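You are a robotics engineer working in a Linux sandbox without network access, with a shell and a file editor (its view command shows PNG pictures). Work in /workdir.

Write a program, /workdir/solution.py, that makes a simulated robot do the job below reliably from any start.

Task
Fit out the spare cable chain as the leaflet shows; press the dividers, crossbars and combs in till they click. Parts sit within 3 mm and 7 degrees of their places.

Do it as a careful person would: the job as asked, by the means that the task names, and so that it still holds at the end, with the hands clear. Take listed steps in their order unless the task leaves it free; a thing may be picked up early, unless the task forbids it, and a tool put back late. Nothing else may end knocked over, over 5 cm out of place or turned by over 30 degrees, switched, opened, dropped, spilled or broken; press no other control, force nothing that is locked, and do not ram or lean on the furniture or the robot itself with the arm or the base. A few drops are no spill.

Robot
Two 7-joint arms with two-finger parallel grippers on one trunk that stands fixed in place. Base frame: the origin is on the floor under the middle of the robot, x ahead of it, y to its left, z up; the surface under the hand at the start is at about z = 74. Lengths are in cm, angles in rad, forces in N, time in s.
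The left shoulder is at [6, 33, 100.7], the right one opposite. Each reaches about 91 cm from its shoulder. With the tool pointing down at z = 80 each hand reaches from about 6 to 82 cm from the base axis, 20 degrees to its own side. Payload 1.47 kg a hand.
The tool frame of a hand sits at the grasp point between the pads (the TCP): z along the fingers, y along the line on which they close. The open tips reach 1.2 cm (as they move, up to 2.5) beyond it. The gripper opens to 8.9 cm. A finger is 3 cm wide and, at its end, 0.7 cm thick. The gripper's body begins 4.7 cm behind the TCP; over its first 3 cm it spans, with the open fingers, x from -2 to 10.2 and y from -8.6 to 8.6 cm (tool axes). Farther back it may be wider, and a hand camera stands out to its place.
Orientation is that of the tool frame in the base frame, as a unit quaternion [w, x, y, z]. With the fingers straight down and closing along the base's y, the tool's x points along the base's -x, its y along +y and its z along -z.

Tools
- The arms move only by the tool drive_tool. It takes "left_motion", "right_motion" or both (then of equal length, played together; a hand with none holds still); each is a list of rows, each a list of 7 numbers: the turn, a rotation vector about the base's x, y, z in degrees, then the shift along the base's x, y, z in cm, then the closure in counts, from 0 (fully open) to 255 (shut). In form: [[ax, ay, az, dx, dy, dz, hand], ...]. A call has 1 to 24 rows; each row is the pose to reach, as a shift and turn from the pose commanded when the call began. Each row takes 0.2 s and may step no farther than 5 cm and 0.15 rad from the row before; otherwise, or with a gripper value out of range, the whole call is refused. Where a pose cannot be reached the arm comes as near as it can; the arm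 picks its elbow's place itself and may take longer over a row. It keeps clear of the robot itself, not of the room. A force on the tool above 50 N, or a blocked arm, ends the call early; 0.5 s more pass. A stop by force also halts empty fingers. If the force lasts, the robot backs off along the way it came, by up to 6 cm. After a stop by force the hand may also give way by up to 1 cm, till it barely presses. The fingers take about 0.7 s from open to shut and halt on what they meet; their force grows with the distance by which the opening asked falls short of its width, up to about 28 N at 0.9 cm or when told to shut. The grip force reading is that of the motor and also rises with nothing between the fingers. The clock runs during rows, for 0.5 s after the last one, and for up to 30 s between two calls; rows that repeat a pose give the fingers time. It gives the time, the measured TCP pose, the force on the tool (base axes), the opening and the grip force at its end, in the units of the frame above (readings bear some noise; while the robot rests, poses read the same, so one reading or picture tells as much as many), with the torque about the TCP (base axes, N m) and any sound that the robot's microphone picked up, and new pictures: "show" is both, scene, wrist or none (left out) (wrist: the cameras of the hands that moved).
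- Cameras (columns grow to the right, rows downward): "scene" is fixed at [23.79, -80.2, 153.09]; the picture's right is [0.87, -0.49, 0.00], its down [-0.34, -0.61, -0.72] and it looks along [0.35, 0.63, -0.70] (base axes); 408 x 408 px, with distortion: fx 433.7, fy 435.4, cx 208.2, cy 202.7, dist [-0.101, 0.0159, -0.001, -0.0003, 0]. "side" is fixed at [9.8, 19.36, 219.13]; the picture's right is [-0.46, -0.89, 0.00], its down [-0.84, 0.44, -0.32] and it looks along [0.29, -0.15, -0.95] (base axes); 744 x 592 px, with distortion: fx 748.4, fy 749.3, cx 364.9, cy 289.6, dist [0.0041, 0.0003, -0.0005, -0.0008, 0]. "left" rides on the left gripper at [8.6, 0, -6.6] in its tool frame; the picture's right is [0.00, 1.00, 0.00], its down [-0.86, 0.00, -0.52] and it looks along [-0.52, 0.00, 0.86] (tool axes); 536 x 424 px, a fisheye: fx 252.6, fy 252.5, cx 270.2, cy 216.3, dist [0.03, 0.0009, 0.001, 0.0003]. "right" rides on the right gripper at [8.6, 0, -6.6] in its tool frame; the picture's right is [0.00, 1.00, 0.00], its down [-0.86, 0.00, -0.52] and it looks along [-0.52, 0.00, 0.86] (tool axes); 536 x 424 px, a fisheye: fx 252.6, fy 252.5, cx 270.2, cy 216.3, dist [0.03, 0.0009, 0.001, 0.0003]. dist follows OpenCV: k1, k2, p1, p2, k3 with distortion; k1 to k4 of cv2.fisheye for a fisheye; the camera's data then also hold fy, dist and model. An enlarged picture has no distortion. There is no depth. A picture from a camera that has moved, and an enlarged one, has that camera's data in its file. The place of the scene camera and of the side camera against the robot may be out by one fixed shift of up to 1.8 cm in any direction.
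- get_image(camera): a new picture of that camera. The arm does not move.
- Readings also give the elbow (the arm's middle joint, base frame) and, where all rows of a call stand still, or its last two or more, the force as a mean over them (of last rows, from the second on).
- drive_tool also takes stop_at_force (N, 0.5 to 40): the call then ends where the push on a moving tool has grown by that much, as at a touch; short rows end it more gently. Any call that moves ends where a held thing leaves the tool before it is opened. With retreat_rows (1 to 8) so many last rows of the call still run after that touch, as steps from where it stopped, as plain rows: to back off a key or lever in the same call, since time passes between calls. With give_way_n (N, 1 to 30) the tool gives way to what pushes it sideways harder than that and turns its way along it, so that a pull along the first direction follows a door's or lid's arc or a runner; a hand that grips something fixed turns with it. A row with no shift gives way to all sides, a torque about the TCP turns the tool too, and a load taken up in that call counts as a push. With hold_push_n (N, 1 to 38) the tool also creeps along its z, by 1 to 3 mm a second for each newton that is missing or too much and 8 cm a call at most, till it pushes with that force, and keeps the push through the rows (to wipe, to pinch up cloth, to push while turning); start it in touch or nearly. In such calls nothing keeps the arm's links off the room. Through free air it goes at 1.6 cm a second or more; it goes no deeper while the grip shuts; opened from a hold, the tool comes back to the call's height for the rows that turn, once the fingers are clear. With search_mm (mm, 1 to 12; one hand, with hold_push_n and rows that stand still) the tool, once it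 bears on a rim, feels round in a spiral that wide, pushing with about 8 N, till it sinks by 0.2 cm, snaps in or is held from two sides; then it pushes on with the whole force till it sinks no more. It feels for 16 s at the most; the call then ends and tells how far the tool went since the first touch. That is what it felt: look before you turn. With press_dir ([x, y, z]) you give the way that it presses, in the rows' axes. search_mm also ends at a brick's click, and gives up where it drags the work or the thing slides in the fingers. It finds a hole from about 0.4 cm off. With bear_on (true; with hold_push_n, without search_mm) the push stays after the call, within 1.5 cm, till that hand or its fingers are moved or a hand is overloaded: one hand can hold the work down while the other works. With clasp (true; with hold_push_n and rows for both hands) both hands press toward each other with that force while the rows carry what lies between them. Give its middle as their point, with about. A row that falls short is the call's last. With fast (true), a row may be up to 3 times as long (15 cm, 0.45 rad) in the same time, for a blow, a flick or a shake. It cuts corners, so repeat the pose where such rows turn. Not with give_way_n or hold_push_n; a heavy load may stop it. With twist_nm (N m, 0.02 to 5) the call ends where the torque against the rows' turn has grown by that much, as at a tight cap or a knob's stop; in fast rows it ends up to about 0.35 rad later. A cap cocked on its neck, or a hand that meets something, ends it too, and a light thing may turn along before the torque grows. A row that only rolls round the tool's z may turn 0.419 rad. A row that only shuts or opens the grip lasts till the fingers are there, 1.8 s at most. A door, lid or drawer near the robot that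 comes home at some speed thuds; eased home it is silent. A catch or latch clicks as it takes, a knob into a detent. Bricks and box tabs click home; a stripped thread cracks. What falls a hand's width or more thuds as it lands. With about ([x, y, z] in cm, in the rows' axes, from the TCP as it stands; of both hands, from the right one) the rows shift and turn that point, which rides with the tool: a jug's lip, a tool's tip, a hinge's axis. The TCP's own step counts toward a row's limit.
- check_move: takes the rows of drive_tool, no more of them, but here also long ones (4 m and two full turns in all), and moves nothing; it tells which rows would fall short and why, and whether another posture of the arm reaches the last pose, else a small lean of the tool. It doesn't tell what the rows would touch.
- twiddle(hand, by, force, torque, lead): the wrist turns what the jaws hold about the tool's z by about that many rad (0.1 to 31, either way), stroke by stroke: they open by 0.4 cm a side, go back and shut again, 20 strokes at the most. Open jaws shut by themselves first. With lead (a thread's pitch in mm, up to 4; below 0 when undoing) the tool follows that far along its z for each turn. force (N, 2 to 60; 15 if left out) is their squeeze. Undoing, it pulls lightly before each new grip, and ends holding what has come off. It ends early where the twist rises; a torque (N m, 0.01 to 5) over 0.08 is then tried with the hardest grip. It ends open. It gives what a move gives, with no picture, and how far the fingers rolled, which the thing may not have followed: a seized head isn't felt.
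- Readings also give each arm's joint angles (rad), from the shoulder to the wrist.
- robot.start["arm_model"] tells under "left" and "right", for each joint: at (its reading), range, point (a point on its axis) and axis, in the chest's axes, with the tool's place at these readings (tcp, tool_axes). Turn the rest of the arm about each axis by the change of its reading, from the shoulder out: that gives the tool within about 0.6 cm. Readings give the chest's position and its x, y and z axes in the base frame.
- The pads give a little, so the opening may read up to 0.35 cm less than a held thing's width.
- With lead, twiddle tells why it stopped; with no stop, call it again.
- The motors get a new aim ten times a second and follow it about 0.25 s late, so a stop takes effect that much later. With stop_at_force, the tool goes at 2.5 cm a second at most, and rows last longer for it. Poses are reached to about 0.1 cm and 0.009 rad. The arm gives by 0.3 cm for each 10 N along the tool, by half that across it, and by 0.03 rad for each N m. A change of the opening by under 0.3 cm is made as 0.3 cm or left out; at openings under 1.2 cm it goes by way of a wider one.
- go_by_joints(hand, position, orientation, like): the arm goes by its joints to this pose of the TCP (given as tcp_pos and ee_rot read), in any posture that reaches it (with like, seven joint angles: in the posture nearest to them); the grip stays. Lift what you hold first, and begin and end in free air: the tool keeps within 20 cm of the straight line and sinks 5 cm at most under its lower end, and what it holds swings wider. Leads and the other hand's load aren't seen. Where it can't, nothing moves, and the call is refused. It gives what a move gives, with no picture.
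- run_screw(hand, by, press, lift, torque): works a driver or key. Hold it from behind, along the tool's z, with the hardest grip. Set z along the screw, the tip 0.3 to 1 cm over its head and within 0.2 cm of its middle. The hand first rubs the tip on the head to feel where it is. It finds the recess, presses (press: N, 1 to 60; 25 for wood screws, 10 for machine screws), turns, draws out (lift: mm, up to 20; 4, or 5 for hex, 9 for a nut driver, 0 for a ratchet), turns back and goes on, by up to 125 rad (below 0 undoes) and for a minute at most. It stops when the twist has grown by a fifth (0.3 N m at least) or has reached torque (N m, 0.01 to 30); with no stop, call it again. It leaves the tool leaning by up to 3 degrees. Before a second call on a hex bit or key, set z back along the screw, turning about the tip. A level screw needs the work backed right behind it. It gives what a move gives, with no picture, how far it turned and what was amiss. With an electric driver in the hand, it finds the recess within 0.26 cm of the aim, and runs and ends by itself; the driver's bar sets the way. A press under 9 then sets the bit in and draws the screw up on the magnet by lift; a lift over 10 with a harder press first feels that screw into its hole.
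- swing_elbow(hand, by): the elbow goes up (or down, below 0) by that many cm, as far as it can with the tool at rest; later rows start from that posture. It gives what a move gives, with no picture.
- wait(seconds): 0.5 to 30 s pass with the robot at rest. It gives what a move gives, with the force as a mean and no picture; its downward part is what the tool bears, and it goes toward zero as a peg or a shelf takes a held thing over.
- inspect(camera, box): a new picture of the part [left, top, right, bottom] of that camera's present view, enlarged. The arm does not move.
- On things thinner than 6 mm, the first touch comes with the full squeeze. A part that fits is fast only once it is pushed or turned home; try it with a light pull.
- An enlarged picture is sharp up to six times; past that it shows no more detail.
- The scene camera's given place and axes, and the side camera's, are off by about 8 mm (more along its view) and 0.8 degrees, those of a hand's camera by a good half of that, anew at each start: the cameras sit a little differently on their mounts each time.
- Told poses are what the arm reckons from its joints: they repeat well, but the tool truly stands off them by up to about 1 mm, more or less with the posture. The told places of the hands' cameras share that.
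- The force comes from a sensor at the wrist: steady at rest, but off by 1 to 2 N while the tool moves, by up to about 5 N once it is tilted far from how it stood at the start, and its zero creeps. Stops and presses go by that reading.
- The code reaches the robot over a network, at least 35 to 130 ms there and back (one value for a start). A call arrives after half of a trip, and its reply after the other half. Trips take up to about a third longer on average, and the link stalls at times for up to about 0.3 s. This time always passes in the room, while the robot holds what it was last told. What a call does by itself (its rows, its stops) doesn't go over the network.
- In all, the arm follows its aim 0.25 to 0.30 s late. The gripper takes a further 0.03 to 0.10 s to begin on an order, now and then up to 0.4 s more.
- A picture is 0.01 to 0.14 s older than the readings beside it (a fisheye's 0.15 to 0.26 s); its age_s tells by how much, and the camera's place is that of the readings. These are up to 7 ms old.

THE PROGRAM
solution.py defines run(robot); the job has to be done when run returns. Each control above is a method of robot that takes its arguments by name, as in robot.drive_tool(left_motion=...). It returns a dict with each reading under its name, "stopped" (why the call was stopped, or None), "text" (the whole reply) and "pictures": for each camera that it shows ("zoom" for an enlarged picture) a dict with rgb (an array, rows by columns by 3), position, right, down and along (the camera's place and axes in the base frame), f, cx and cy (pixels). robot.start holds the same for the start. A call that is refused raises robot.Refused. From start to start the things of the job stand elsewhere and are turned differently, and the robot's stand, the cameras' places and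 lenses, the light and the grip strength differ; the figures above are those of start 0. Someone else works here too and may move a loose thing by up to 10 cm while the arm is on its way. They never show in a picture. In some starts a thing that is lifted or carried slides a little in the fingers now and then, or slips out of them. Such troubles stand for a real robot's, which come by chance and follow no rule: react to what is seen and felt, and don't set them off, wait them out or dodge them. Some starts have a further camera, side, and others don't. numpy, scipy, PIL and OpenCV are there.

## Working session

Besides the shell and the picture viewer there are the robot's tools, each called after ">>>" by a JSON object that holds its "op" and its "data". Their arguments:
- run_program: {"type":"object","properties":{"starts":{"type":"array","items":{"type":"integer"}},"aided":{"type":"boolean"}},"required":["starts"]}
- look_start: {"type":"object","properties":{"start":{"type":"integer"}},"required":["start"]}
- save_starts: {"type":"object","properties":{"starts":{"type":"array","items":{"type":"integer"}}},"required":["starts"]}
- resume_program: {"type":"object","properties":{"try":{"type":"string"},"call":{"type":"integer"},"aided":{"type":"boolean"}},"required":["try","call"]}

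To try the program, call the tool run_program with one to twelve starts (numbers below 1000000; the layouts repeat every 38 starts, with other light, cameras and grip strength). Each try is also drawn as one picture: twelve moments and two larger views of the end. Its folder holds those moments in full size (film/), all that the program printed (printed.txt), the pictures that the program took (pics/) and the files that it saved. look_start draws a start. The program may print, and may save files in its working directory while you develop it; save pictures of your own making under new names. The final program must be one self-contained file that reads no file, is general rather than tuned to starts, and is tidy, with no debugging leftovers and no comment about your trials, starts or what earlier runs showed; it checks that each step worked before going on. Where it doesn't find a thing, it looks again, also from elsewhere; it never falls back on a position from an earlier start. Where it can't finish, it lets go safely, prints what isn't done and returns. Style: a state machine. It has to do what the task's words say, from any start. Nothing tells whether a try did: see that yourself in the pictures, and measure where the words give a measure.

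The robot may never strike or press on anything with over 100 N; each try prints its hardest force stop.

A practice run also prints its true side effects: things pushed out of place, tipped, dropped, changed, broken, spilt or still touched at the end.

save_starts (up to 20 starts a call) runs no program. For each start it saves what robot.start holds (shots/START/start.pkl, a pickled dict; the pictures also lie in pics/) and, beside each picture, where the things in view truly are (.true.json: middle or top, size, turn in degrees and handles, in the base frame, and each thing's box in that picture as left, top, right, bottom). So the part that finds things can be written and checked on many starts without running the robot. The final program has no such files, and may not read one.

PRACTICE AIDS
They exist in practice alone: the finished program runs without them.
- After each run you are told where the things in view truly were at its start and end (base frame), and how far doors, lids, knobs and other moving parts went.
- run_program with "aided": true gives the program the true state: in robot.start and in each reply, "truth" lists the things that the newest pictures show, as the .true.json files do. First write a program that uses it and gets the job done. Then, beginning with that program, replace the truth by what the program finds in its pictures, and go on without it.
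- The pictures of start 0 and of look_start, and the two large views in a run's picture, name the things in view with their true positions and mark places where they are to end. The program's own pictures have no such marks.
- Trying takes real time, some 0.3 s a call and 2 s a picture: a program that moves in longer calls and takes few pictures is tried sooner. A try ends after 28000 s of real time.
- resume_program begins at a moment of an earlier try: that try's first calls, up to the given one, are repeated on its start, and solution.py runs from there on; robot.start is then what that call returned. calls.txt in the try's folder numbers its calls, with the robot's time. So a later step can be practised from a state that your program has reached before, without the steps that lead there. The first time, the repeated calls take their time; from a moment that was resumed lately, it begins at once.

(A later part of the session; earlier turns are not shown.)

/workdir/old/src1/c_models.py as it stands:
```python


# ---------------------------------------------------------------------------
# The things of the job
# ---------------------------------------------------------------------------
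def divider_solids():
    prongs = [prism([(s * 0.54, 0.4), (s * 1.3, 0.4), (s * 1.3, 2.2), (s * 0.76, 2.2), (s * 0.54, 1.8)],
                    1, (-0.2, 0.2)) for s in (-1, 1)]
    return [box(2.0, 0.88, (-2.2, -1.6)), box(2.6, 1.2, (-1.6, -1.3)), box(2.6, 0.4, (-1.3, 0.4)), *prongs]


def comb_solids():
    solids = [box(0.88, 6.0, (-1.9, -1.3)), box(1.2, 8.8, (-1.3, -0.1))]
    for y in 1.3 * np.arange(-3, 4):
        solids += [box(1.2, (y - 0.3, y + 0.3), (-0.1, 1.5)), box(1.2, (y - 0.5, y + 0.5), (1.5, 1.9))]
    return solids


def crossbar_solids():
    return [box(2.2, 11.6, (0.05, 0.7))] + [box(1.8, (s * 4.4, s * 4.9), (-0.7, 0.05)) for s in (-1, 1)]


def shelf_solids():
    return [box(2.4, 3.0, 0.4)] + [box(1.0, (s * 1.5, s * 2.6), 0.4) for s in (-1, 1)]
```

```bash
cd /workdir && ls && wc -l src/*.py && cat src/a_base.py src/b_shape.py
```

```text
ba.py
chain13.pkl
chainfit.py
collect.py
dev.py
dv.py
fing.py
kin0.py
lib0.py
lib1.py
lib2.py
mont.py
old
pics
pk.py
pv.pkl
runs
shots
solution.py
src
start0
t.py
t2.py
v
   98 src/a_base.py
  145 src/b_shape.py
   89 src/c_models.py
  274 src/d_view.py
  606 total
"""Fit out the spare cable chain: four dividers, two shelves, five crossbars, two combs.

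The hand cameras are calibrated on their own fingers and survey the table. Parts are located by
fitting their edges to the pictures, grasps are planned against a height map, and a part that
does not lie as it has to go in is passed from one hand to the other. A state machine (Job)
leads each part through look, pick, pass, set, press and check.
"""
import copy
import itertools
from functools import cached_property, lru_cache

import cv2
import numpy as np
from scipy import ndimage
from scipy.spatial import ConvexHull
from scipy.spatial.transform import Rotation

# ---------------------------------------------------------------------------
# Poses are 4 x 4 matrices (or stacks of them) in the base frame; lengths are in cm.
# ---------------------------------------------------------------------------
HANDS = ("left", "right")
X, Y, Z = np.eye(3)
RANDOM = np.random.default_rng(0)


def unit(v):
    v = np.asarray(v, float)
    return v / np.maximum(np.linalg.norm(v, axis=-1, keepdims=True), 1e-12)


def pose(rot=np.eye(3), pos=np.zeros(3)):
    rot, pos = np.asarray(rot), np.asarray(pos)
    T = np.zeros(np.broadcast_shapes(rot.shape[:-2], pos.shape[:-1]) + (4, 4))
    T[..., :3, :3], T[..., :3, 3], T[..., 3, 3] = rot, pos, 1
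    return T


def shift(*pos):
    return pose(pos=np.hstack(pos))


def twist(v):
    """The pose of a rotation vector v[:3] (rad) and a shift v[3:]."""
    v = np.array(v, float)
    return pose(Rotation.from_rotvec(v[..., :3]).as_matrix(), v[..., 3:])


def untwist(T):
    return np.concatenate([Rotation.from_matrix(T[..., :3, :3]).as_rotvec(), T[..., :3, 3]], -1)


def turn(axis, degrees):
    return pose(Rotation.from_rotvec(np.radians(degrees)[..., None] * unit(axis)).as_matrix())


def inverse(T):
    R = np.swapaxes(T[..., :3, :3], -1, -2)
    return pose(R, -(R @ T[..., :3, 3:])[..., 0])


def apply(T, points):
    moved = np.asarray(points, float) @ np.swapaxes(T[..., :3, :3], -1, -2)
    return moved + (T[:3, 3] if T.ndim == 2 else T[:, None, :3, 3])


def frame(z, y, pos=np.zeros(3)):
    """The pose whose z axis is z and whose y axis is as near y as can be."""
    z = unit(z)
    x = unit(np.cross(y, z))
    return pose(np.stack(np.broadcast_arrays(x, np.cross(z, x), z), -1), pos)


def gap(A, B):
    """Distance (cm) and angle (degrees) between two poses."""
    v = untwist(inverse(A) @ B)
    return np.linalg.norm(v[..., 3:], axis=-1), np.degrees(np.linalg.norm(v[..., :3], axis=-1))


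def blend(A, B, share):
    """The pose (or poses) that share of the way from A to B."""
    share = np.asarray(share, float)[..., None]
    v = Rotation.from_matrix(B[:3, :3] @ A[:3, :3].T).as_rotvec()
    return pose(Rotation.from_rotvec(v * share).as_matrix() @ A[:3, :3], A[:3, 3] + share * (B - A)[:3, 3])


def angle(a, b):
    return np.degrees(np.arccos(np.clip((unit(a) * unit(b)).sum(-1), -1, 1)))


def scatter(T, spread, count):
    """T itself and random poses round it; spread holds six deviations in T's own frame."""
    steps = RANDOM.normal(size=(count, 6)) * spread
    steps[0] = 0
    return T @ twist(steps)


DOWN = turn(Y, 180)
HALF_TURN = turn(Z, 180)


# ---------------------------------------------------------------------------
# Shapes: unions of convex solids
# ---------------------------------------------------------------------------
def box(xs, ys, zs):
    """Corners of a box; a single number stands for a width about zero."""
    spans = [s if np.ndim(s) else (-s / 2, s / 2) for s in (xs, ys, zs)]
    return np.array(list(itertools.product(*spans)), float)


def prism(outline, axis, span):
    return np.array([np.insert(p, axis, s) for p in np.array(outline, float) for s in span])


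def faces_of(corners):
    planes = ConvexHull(corners).equations
    return planes[np.unique(np.round(planes, 5) + 0.0, axis=0, return_index=True)[1]]


def sphere_points(count):
    k = np.arange(count) + 0.5
    z, turned = 1 - 2 * k / count, np.pi * (1 + 5 ** 0.5) * k
    return np.c_[np.sqrt(1 - z * z) * np.cos(turned), np.sqrt(1 - z * z) * np.sin(turned), z]


SIGHTS = sphere_points(200)


class Shape:
    """A rigid body. spacing: the distance of the sample points on its edges; rounding: their radius."""

    def __init__(self, solids, spacing=0.15, rounding=0.0, faces=None):
        self.solids, self.spacing, self.rounding = solids, spacing, rounding
        self.faces = faces or [faces_of(s) for s in solids]
        self.planes = np.vstack(self.faces)
        self.first = np.cumsum([0] + [len(f) for f in self.faces[:-1]])
        self.corners = np.vstack(solids)
        self.radius = np.linalg.norm(self.corners, axis=1).max()

    @staticmethod
    def joined(members, spacing=0.15):
        """One shape of several (shape, pose) pairs."""
        return Shape([apply(T, s) for shape, T in members for s in shape.solids], spacing,
                     faces=[f @ inverse(T) for shape, T in members for f in shape.faces])

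    def distance(self, points):
        """A lower bound of the signed distance to the body."""
        d = self.planes[:, :3] @ np.asarray(points).T + self.planes[:, 3:]
        return np.maximum.reduceat(d, self.first).min(0)

    def hides(self, eye, points, slack=0.03):
        """Which points the body hides from the eye (all in the body's frame)."""
        line = points - eye
        length = np.linalg.norm(line, axis=1)
        start = (self.planes[:, :3] @ eye + self.planes[:, 3] + 0.005)[:, None].astype(np.float32)
        rate = (self.planes[:, :3] @ (line / length[:, None]).T).astype(np.float32)
        rate[np.abs(rate) < 1e-9] = 1e-9
        cross = -start / rate
        enter = np.maximum.reduceat(np.where(rate < 0, cross, 0), self.first)
        leave = np.minimum.reduceat(np.where(rate > 0, cross, np.inf), self.first)
        return ((enter < leave) & (enter < length - slack)).any(0)

    @cached_property
    def edges(self):
        """Rows of point, tangent and the two faces' normals along the body's outer edges."""
        rows = []
        for corners, faces in zip(self.solids, self.faces):
            on = np.abs(corners @ faces[:, :3].T + faces[:, 3]) < 1e-5
            for i, j in np.argwhere(np.triu(on.T.astype(int) @ on, 1) >= 2):
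                ends = corners[on[:, i] & on[:, j]]
                line = ends[-1] - ends[0]
                count = max(1, round(np.linalg.norm(line) / self.spacing))
                rows += [(ends[0] + line * (k + 0.5) / count, unit(line), faces[i, :3], faces[j, :3])
                         for k in range(count)]
        rows = np.array(rows)
        outer = [self.distance(rows[:, 0] + 0.004 * (u * rows[:, 2] + v * rows[:, 3])) > -1e-4
                 for u, v in ((1, 1), (1, -0.5), (-0.5, 1))]
        return rows[np.all(outer, axis=0)]

    @lru_cache(maxsize=64)
    def skin(self, spacing):
        """Points on the body's surface, no farther apart than about spacing."""
        points = [self.corners]
        for corners, faces in zip(self.solids, self.faces):
            for face in faces:
                rim = corners[np.abs(corners @ face[:3] + face[3]) < 1e-5]
                local = frame(face[:3], rim[1] - rim[0], rim[0])
                flat = apply(inverse(local), rim)
                axes = [np.linspace(a, b, int(np.ceil((b - a) / spacing - 1e-6)) + 1)
                        for a, b in zip(flat.min(0)[:2], flat.max(0)[:2])]
                grid = apply(local, np.stack(np.meshgrid(*axes, [0.0]), -1).reshape(-1, 3))
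                points.append(grid[(grid @ faces[:, :3].T + faces[:, 3]).max(1) < 1e-4])
        points = np.vstack(points)
        points = points[np.unique(np.round(points * 2 / spacing), axis=0, return_index=True)[1]]
        return points[self.distance(points) > -1e-3]

    def seen_edges(self, eye, choose=None):
        """Points, tangents and outward directions of the edges that the eye sees, and which of
        them are outlines. choose picks among the points before the hidden ones are sorted out."""
        point, tangent, side_a, side_b = self.edges.transpose(1, 0, 2)
        sight = unit(eye - point)
        a, b = (sight * side_a).sum(1) > 0, (sight * side_b).sum(1) > 0
        sharp = (side_a * side_b).sum(1) < 0.85
        seen = np.flatnonzero(((a != b) | (a & sharp)) & (np.abs((sight * tangent).sum(1)) < 0.96))
        if choose:
            seen = seen[choose(point[seen])]
        seen = seen[~self.hides(eye, point[seen])]
        outline = (a != b)[seen]
        middle = unit(side_a[seen] + side_b[seen])
        across = unit(np.cross(tangent[seen], sight[seen]))
        across *= np.sign((across * middle).sum(1, keepdims=True) + 1e-9)
        inset = self.rounding * sharp[seen, None] * (np.where(outline[:, None], across, middle) - 2 ** 0.5 * middle)
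        return point[seen] + inset, tangent[seen], across, outline

    @cached_property
    def aspects(self):
        """For each of the SIGHTS a few seen edge points with their tangents, and points on the seen faces."""
        skin = self.skin(self.radius / 12)
        edges, faces = [], []
        for sight in SIGHTS:
            points, tangents, _, outline = self.seen_edges(30 * sight, lambda p: evenly(len(p), 240))
            weight = np.cumsum(np.where(outline, 1, 0.4) * np.linalg.norm(np.cross(tangents, sight), axis=1))
            chosen = np.searchsorted(weight, (np.arange(56) + 0.5) / 56 * weight[-1])
            edges.append(np.stack([points[chosen], tangents[chosen]], 1))
            faces.append(skin[RANDOM.choice(len(skin), 24)] * 0.92)
        return np.array(edges, np.float32), np.array(faces, np.float32)


def evenly(count, limit):
    return np.linspace(0, count - 1, min(count, limit)).astype(int)


def paint(canvas, corners, slopes):
    """Raise the canvas, inside the hull of the corners (pixels), to the least of the affine slopes."""
    low = np.maximum(np.floor(corners.min(0)).astype(int), 0)
    high = np.minimum(np.ceil(corners.max(0)).astype(int) + 1, canvas.shape[::-1])
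    if (high <= low).any() or not len(slopes):
        return
    mask = np.zeros((high - low)[::-1], np.uint8)
    cv2.fillConvexPoly(mask, cv2.convexHull(np.round((corners - low) * 16).astype(np.int32)), 1, shift=4)
    u, v = (np.arange(a, b, dtype=np.float32) for a, b in zip(low, high))
    a, b, c = slopes.astype(np.float32).T[:, :, None, None]
    part = canvas[low[1]:high[1], low[0]:high[0]]
    np.maximum(part, (a * u + (b * v[:, None] + c)).min(0), out=part, where=mask > 0)
```

```bash
cd /workdir && cat src/c_models.py src/d_view.py
```

```text
# ---------------------------------------------------------------------------
# The things of the job, and the gripper
# ---------------------------------------------------------------------------
PITCH = 6.2         # of the chain's links, which follow one another along its y axis
FLOOR = 1.2         # top of the links' floor bars over the table
COMB_Y = 18.75      # of the slots in the end brackets
DIVIDER_X = 1.8     # of the slots in the floor bars


def divider_solids():
    prongs = [prism([(s * 0.54, 0.4), (s * 1.3, 0.4), (s * 1.3, 2.2), (s * 0.76, 2.2), (s * 0.54, 1.8)],
                    1, (-0.2, 0.2)) for s in (-1, 1)]
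    return [box(2.0, 0.88, (-2.2, -1.6)), box(2.6, 1.2, (-1.6, -1.3)), box(2.6, 0.4, (-1.3, 0.4)), *prongs]


def comb_solids():
    solids = [box(0.88, 6.0, (-1.9, -1.3)), box(1.2, 8.8, (-1.3, -0.1))]
    for y in 1.3 * np.arange(-3, 4):
        solids += [box(1.2, (y - 0.3, y + 0.3), (-0.1, 1.5)), box(1.2, (y - 0.5, y + 0.5), (1.5, 1.9))]
    return solids


def crossbar_solids():
    return [box(2.2, 11.6, (0.0, 0.7))] + [box(1.8, (s * 4.4, s * 4.9), (-0.7, 0.0)) for s in (-1, 1)]


def shelf_solids():
    return [box(2.4, 3.0, 0.4)] + [box(1.0, (s * 1.5, s * 2.6), 0.4) for s in (-1, 1)]


def floor_bar(y, slots=(), length=0.0):
    """A floor bar of the chain; slots are (from, to) across the chain, and length long along it."""
    z = (0.4, FLOOR)
    if not slots:
        return [box(10, (y - 1.6, y + 1.6), z)]
    xs = [-5, *np.ravel(slots), 5]
    return ([box(10, (y + s * length / 2, y + s * 1.6), z) for s in (-1, 1)]
            + [box(xs[k:k + 2], (y - length / 2, y + length / 2), z) for k in range(0, len(xs), 2)])


def chain_floor():
    solids = [box(14.8, 42, (0, 0.4))]
    for y in (-2 * PITCH, 0, 2 * PITCH):
        solids += floor_bar(y)
    for s in (-1, 1):
        solids += floor_bar(s * PITCH, [(x - 0.5, x + 0.5) for x in (-DIVIDER_X, DIVIDER_X)], 2.1)
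        solids += floor_bar(s * COMB_Y, [(-3.06, 3.06)], 1.0)
    return solids


def chain_walls():
    solids = []
    for side in (-1, 1):
        x = (side * 5.0, side * 5.8)
        for y in PITCH * np.arange(-2, 3):
            solids.append(box(x, (y - 1.18, y + 1.18), (0.4, 5.1)))
        for y in PITCH * np.arange(-1.5, 2):
            solids.append(box(x, (y - 1.92, y + 1.92), (0.4, 5.8)))
        for s in (-1, 1):
            outline = [(13.58, 0.4), (20.35, 0.4), (20.35, 2.5), (17.45, 5.8), (13.58, 5.8)]
            solids.append(prism([(s * y, z) for y, z in outline], 0, x))
    return solids


def divider_holder_solids():
    ribs = [box((s * 2.8, s * 3.85), (3.5, 10.1), (0.87, 1.9)) for s in (-1, 1)]
    return [box(15, (-10.5, 2.2), (0, 1.6)), box(15, (2.2, 10.5), (0, 0.87)), *ribs]


def rounded(half, front, back, radius, both):
    """Outline (x, z) of a plate with round corners at its front, or at both ends."""
    t = np.linspace(0, np.pi / 2, 5)
    side = list(zip(half - radius * (1 - np.sin(t)), front - radius * (1 - np.cos(t))))
    side += [(x, front + back - z) for x, z in side[::-1]] if both else [(half, back)]
    return side + [(-x, z) for x, z in side[::-1]]


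DIVIDER = Shape(divider_solids(), 0.1, 0.05)
COMB = Shape(comb_solids(), 0.15, 0.05)
CROSSBAR = Shape(crossbar_solids(), 0.15, 0.06)
SHELF = Shape(shelf_solids(), 0.1, 0.04)
CHAIN_FLOOR = Shape(chain_floor(), 0.2, 0.03)
CHAIN_WALLS = Shape(chain_walls())
DIVIDER_HOLDER = Shape(divider_holder_solids(), 0.3, 0.03)
COMB_HOLDER = Shape([box(27, 5, (0, 1.7))], 0.3, 0.03)
FINGER_TIP = Shape([prism(rounded(1.47, -0.12, -3.86, 0.29, True), 1, (0, 0.2)),
                    prism(rounded(1.59, 0, -3.99, 0.38, False), 1, (0.2, 0.7))])


# ---------------------------------------------------------------------------
# Pictures, and finding a shape's pose in them
# ---------------------------------------------------------------------------
EDGE_BINS = 12


def sample(image, pixels):
    pixels = pixels.astype(np.float32)
    return cv2.remap(image, pixels[..., 0], pixels[..., 1], cv2.INTER_LINEAR, borderMode=cv2.BORDER_REPLICATE)


class View:
    """An enlarged (hence undistorted) picture, the pose T of its camera, and the known
    bodies, as (shape, pose) pairs, that hide parts of it."""

    def __init__(self, rgb, f, centre, T, blockers=()):
        self.rgb, self.f, self.centre, self.T = rgb, f, np.array(centre, float), T
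        self.blockers = list(blockers)
        self.size = np.array(rgb.shape[1::-1])

    @property
    def eye(self):
        return self.T[:3, 3]

    def local(self, points):
        return (points - self.eye) @ self.T[:3, :3]

    def project(self, points):
        p = self.local(points)
        return self.f * p[..., :2] / np.maximum(p[..., 2:], 1e-3) + self.centre

    def scale(self, point):
        """Pixels per cm at that point."""
        return self.f / max(self.local(point)[2], 1.0)

    def on_plane(self, pixels, height):
        xy = (np.asarray(pixels, float) - self.centre) / self.f
        rays = np.concatenate([xy, np.ones_like(xy[..., :1])], -1) @ self.T[:3, :3].T
        return self.eye + rays * (height - self.eye[2]) / np.minimum(rays[..., 2:], -1e-3)

    def holds(self, pixels, border=3):
        return ((pixels > border) & (pixels < self.size - 1 - border)).all(-1)

    def cut(self, point, radius, scale, blockers=()):
        """The part of the view round a point, at no more than scale pixels per cm, with further blockers."""
        middle, half = self.project(point), radius * self.scale(point)
        low, high = (np.clip(middle + s * half, 0, self.size).astype(int) for s in (-1, 1))
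        if (high - low).min() < 12:
            return None
        ratio = min(1.0, scale / self.scale(point))
        rgb = self.rgb[low[1]:high[1], low[0]:high[0]]
        if ratio < 1:
            rgb = cv2.resize(rgb, None, fx=ratio, fy=ratio, interpolation=cv2.INTER_AREA)
        part = copy.copy(self)
        part.__dict__ = {k: v for k, v in vars(self).items() if k not in ("tone", "nearness", "edge_maps")}
        View.__init__(part, rgb, self.f * ratio, (self.centre - low + 0.5) * ratio - 0.5, self.T,
                      [*self.blockers, *blockers])
        return part

    @cached_property
    def tone(self):
        return np.sqrt(self.rgb.astype(np.float32) + 4)

    @cached_property
    def nearness(self):
        """For each pixel one over the depth of the nearest blocker."""
        canvas = np.zeros(self.size[::-1], np.float32)
        for shape, T in self.blockers:
            T = inverse(self.T) @ T
            for corners, faces in zip(shape.solids, shape.faces):
                p = corners @ T[:3, :3].T + T[:3, 3]
                if p[:, 2].min() < 0.5:
                    continue
                pixels = self.f * p[:, :2] / p[:, 2:] + self.centre
                if (pixels.max(0) < 0).any() or (pixels.min(0) > self.size).any():
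                    continue
                normals = faces[:, :3] @ T[:3, :3].T
                offsets = faces[:, 3] - normals @ T[:3, 3]
                n = -normals[offsets > 1e-3] / offsets[offsets > 1e-3, None]
                paint(canvas, pixels, np.c_[n[:, :2] / self.f, n[:, 2] - n[:, :2] @ self.centre / self.f])
        return canvas

    def shows(self, points, slack=0.2):
        """Which points lie in the picture with no blocker in front of them."""
        pixels = self.project(points)
        u, v = np.moveaxis(np.clip(pixels + 0.5, 0, self.size - 1).astype(int), -1, 0)
        return self.holds(pixels) & (self.nearness[v, u] * (self.local(points)[..., 2] - slack) < 1)

    @cached_property
    def edge_maps(self):
        """For each direction of the normal, the distance (pixels) to the nearest such edge."""
        smooth = cv2.GaussianBlur(self.tone, (0, 0), 0.8)
        gx, gy = (cv2.Sobel(smooth, cv2.CV_32F, *order, scale=1 / 8) for order in ((1, 0), (0, 1)))
        xx, yy, xy = (gx * gx).sum(2), (gy * gy).sum(2), (gx * gy).sum(2)
        size, normal = np.sqrt(xx + yy), np.arctan2(2 * xy, xx - yy) / 2
        limit = 1000 * max(0.12, 3 * np.percentile(size, 30))
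        dx, dy = ((1000 * size * f(normal)).astype(np.int16) for f in (np.cos, np.sin))
        edge = cv2.Canny(dx, dy, 0.7 * limit, 1.3 * limit, L2gradient=True) > 0
        maps = []
        for k in range(EDGE_BINS):
            like = np.cos(2 * (normal - np.pi * k / EDGE_BINS)) > np.cos(2 * np.radians(20))
            maps.append(cv2.distanceTransform((~(edge & like)).astype(np.uint8), cv2.DIST_L2, 3))
        return np.minimum(maps, 200)


def edge_jacobian(f, R, points, local, normals):
    """How edge points (body frame; local: camera frame) move along their image normals as the
    body, turned by R against the camera, twists in its own frame."""
    depth = local[..., 2:]
    g = np.concatenate([normals, -(normals * local[..., :2]).sum(-1, keepdims=True) / depth], -1)
    g = (g * (f / depth)) @ R
    return np.concatenate([np.cross(points, g), g], -1)


def match(shape, poses, views, tolerance, tints, spread=None):
    """The merit of each of many poses: how well the shape's edges meet the pictures' edges, to
    within tolerance (cm), and how well it covers its colour. With spread, also the poses after
    one step toward these edges."""
    edges, faces = shape.aspects
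    merit, H, g = 0, 0, 0
    for view, tint in zip(views, tints):
        T = (inverse(view.T) @ poses).astype(np.float32)
        R, Rt, t = T[:, :3, :3], T[:, :3, :3].transpose(0, 2, 1), T[:, None, :3, 3]
        aspect = (-(t @ R)[:, 0] @ SIGHTS.T.astype(np.float32)).argmax(1)
        width, height = map(int, view.size)

        def cells(u, v):
            return np.clip(v, 0, height - 1).astype(np.int32) * width + np.clip(u, 0, width - 1).astype(np.int32)

        def place(points):
            local = points @ Rt + t
            u, v = (float(view.f) * local[..., k] / local[..., 2] + float(view.centre[k] + 0.5) for k in (0, 1))
            shown = (u > 1) & (v > 1) & (u < width - 1) & (v < height - 1)
            return local, u, v, shown & (view.nearness.take(cells(u, v)) * (local[..., 2] - 0.3) < 1)

        points = edges[aspect, :, 0]
        local, u, v, shown = place(points)
        along = edges[aspect, :, 1] @ Rt
        line = along[..., :2] * local[..., 2:] - local[..., :2] * along[..., 2:]
        normal = np.arctan2(-line[..., 0], line[..., 1])
        layer = np.round(normal * (EDGE_BINS / np.pi)).astype(np.int32) % EDGE_BINS * (width * height)
        miss = view.edge_maps.take(layer + cells(u, v))
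        reach = np.maximum(tolerance * float(view.f) / t[..., 2], 1.2)
        hit = 1 / (1 + (miss / reach) ** 2)
        merit = merit + np.where(shown, hit, 0.45).mean(1)
        if tint is not None:
            _, fu, fv, open_to_view = place(faces[aspect])
            merit = merit + 0.5 * (np.where(open_to_view, tint.take(cells(fu, fv)), 0.6).mean(1) - 1)
        if spread is not None:
            nu, nv = np.cos(normal), np.sin(normal)
            ahead, behind = (view.edge_maps.take(layer + cells(u + s * nu, v + s * nv)) for s in (1, -1))
            J = edge_jacobian(float(view.f), R, points, local, np.stack([nu, nv], -1))
            weighted = (J * (shown * hit ** 2 / reach ** 2)[..., None]).transpose(0, 2, 1)
            H, g = H + weighted @ J, g + weighted @ (miss * np.clip((behind - ahead) / 2, -1, 1))[..., None]
    if spread is None:
        return merit / len(views)
    step = np.linalg.solve(H + np.diag(0.5 / np.square(spread)), g)[..., 0]
    return merit / len(views), poses @ twist(1.3 * step)


def search(shape, guesses, views, spread, tints=None, keep=150, best=4):
    """The few unlike poses that match the views best, starting from many guesses."""
    tints = tints or [None] * len(views)
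    if len(guesses) > keep:
        merit = np.concatenate([match(shape, guesses[k:k + 1000], views, 0.25, tints)
                                for k in range(0, len(guesses), 1000)])
        guesses = guesses[np.argsort(-merit)[:keep]]
    for k, tolerance in enumerate((0.3, 0.3, 0.25, 0.2, 0.15, 0.15, 0.1, 0.1, 0.07, 0.07)):
        merit, guesses = match(shape, guesses, views, tolerance, tints, spread)
        if k in (4, 7):
            guesses = guesses[np.argsort(-merit)[:max(12, len(guesses) // 2)]]
    found = []
    for T in guesses[np.argsort(-match(shape, guesses, views, 0.06, tints))]:
        if len(found) < best and all(apart(shape, T, other) > 0.2 for other in found):
            found.append(T)
    return found


def apart(shape, A, B):
    """How far the corners of a part lie apart in two poses; each part is alike after a half turn."""
    return min(np.linalg.norm(apply(A, shape.corners) - apply(T, shape.corners), axis=1).max()
               for T in (B, B @ HALF_TURN))


def find_edges(view, pixels, normals, reach):
    """For each pixel the offset, along its normal, of the likeliest edge, and its strength."""
    step = max(0.5, reach / 12)
    along = np.arange(-np.ceil((reach + 3) / step), np.ceil((reach + 3) / step) + 1) * step
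    tangents = normals[:, ::-1] * [1, -1]
    line = pixels[:, None] + normals[:, None] * along[:, None]
    profile = sum(sample(view.tone, line + tangents[:, None] * s) for s in (-1.6, 0, 1.6)) / 3
    sigma = max(0.9, 0.8 * step)
    slope = np.linalg.norm(ndimage.gaussian_filter1d(profile, sigma / step, axis=1, order=1), axis=2)
    slope *= sigma / step
    left, mid, right = slope[:, :-2], slope[:, 1:-1], slope[:, 2:]
    near = np.exp(-0.5 * (along[1:-1] / (0.6 * reach)) ** 2) * (np.abs(along[1:-1]) <= reach)
    merit = (mid > left) * (mid >= right) * near * mid / (mid + 0.4)
    k, rows = merit.argmax(1), np.arange(len(pixels))
    left, mid, right = left[rows, k], mid[rows, k], right[rows, k]
    offset = along[k + 1] + step * 0.5 * (left - right) / np.minimum(left - 2 * mid + right, -1e-6)
    found = merit[rows, k] > 0
    return np.where(found, offset, 0), np.where(found, mid, 0)


def edge_samples(shape, T, view, limit=400):
    """Edge points (body frame) that the view should show, their image normals, and which are outlines."""
    def choose(points):
        shown = np.flatnonzero(view.shows(apply(T, points)))
        return shown[evenly(len(shown), limit)]

    points, tangents, _, outline = shape.seen_edges(apply(inverse(T), view.eye), choose)
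    line = view.project(apply(T, points + 0.01 * tangents)) - view.project(apply(T, points))
    return points, unit(line)[:, ::-1] * [1, -1], outline


class Fit:
    """A body's pose T, the share of its edges that the pictures confirm, and the number of edge points seen."""

    def __init__(self, T, score, count, information):
        self.T, self.score, self.count, self.information = T, score, count, information


def fit_edges(shapes, T, views, reaches, prior=None, play=0.0):
    """Refine a pose on the views. shapes: the body, or one for each view; reaches: search widths
    (cm) of the rounds; prior: a pose with its six deviations; play: how far (cm) each view may
    sit off its place."""
    shapes = shapes if isinstance(shapes, list) else [shapes] * len(views)
    centre, spread = prior or (T, [0.5] * 3 + [2.0] * 3)
    n = 6 + 2 * len(views)
    slide = np.zeros((len(views), 2))
    for k, reach in enumerate(reaches):
        if k < 2:
            samples = [edge_samples(shape, T, view) for shape, view in zip(shapes, views)]
        seen = []
        for view, (points, normals, outline), moved in zip(views, samples, slide):
            if len(points) < 8:
                seen.append(None)
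                continue
            scale = view.scale(apply(T, points).mean(0))
            pixels = view.project(apply(T, points)) + moved
            width = max(2.0, reach * scale)
            offset, strength = find_edges(view, pixels, normals, width)
            seen.append((pixels + normals * offset[:, None], strength, scale, width))
        for _ in range(3):
            H, g = np.zeros((n, n)), np.zeros(n)
            good = total = 0
            for j, (view, (points, normals, outline), data) in enumerate(zip(views, samples, seen)):
                own = slice(6 + 2 * j, 8 + 2 * j)
                stiffness = 1 / (play * data[2] + 1e-3) ** 2 if data else 1.0
                H[own, own] += stiffness * np.eye(2)
                g[own] -= stiffness * slide[j]
                if not data:
                    continue
                target, strength, scale, width = data
                world, worth = apply(T, points), np.where(outline, 1, 0.4)
                miss = ((target - view.project(world) - slide[j]) * normals).sum(1)
                J = np.zeros((len(miss), n))
                J[:, :6] = edge_jacobian(view.f, view.T[:3, :3].T @ T[:3, :3], points, view.local(world), normals)
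                J[:, own] = normals
                sigma = 0.3 * width
                w = worth * (strength / (strength + 0.25) / (1 + (miss / sigma) ** 2) / (2 * sigma)) ** 2
                H += J.T @ (J * w[:, None])
                g += J.T @ (w * miss)
                hit = np.exp(-0.5 * (miss / max(0.8, 0.03 * scale)) ** 2) * np.minimum(strength / 0.15, 1)
                good, total = good + hit @ worth, total + worth.sum()
            information = H[:6, :6] - H[:6, 6:] @ np.linalg.solve(H[6:, 6:], H[6:, :6])
            H[:6, :6] += np.diag(1 / np.square(spread))
            g[:6] -= untwist(inverse(centre) @ T) / np.square(spread)
            step = np.linalg.solve(H, g)
            T = T @ twist(step[:6])
            slide += step[6:].reshape(-1, 2)
    return Fit(T, good / max(total, 30), total, information)
```

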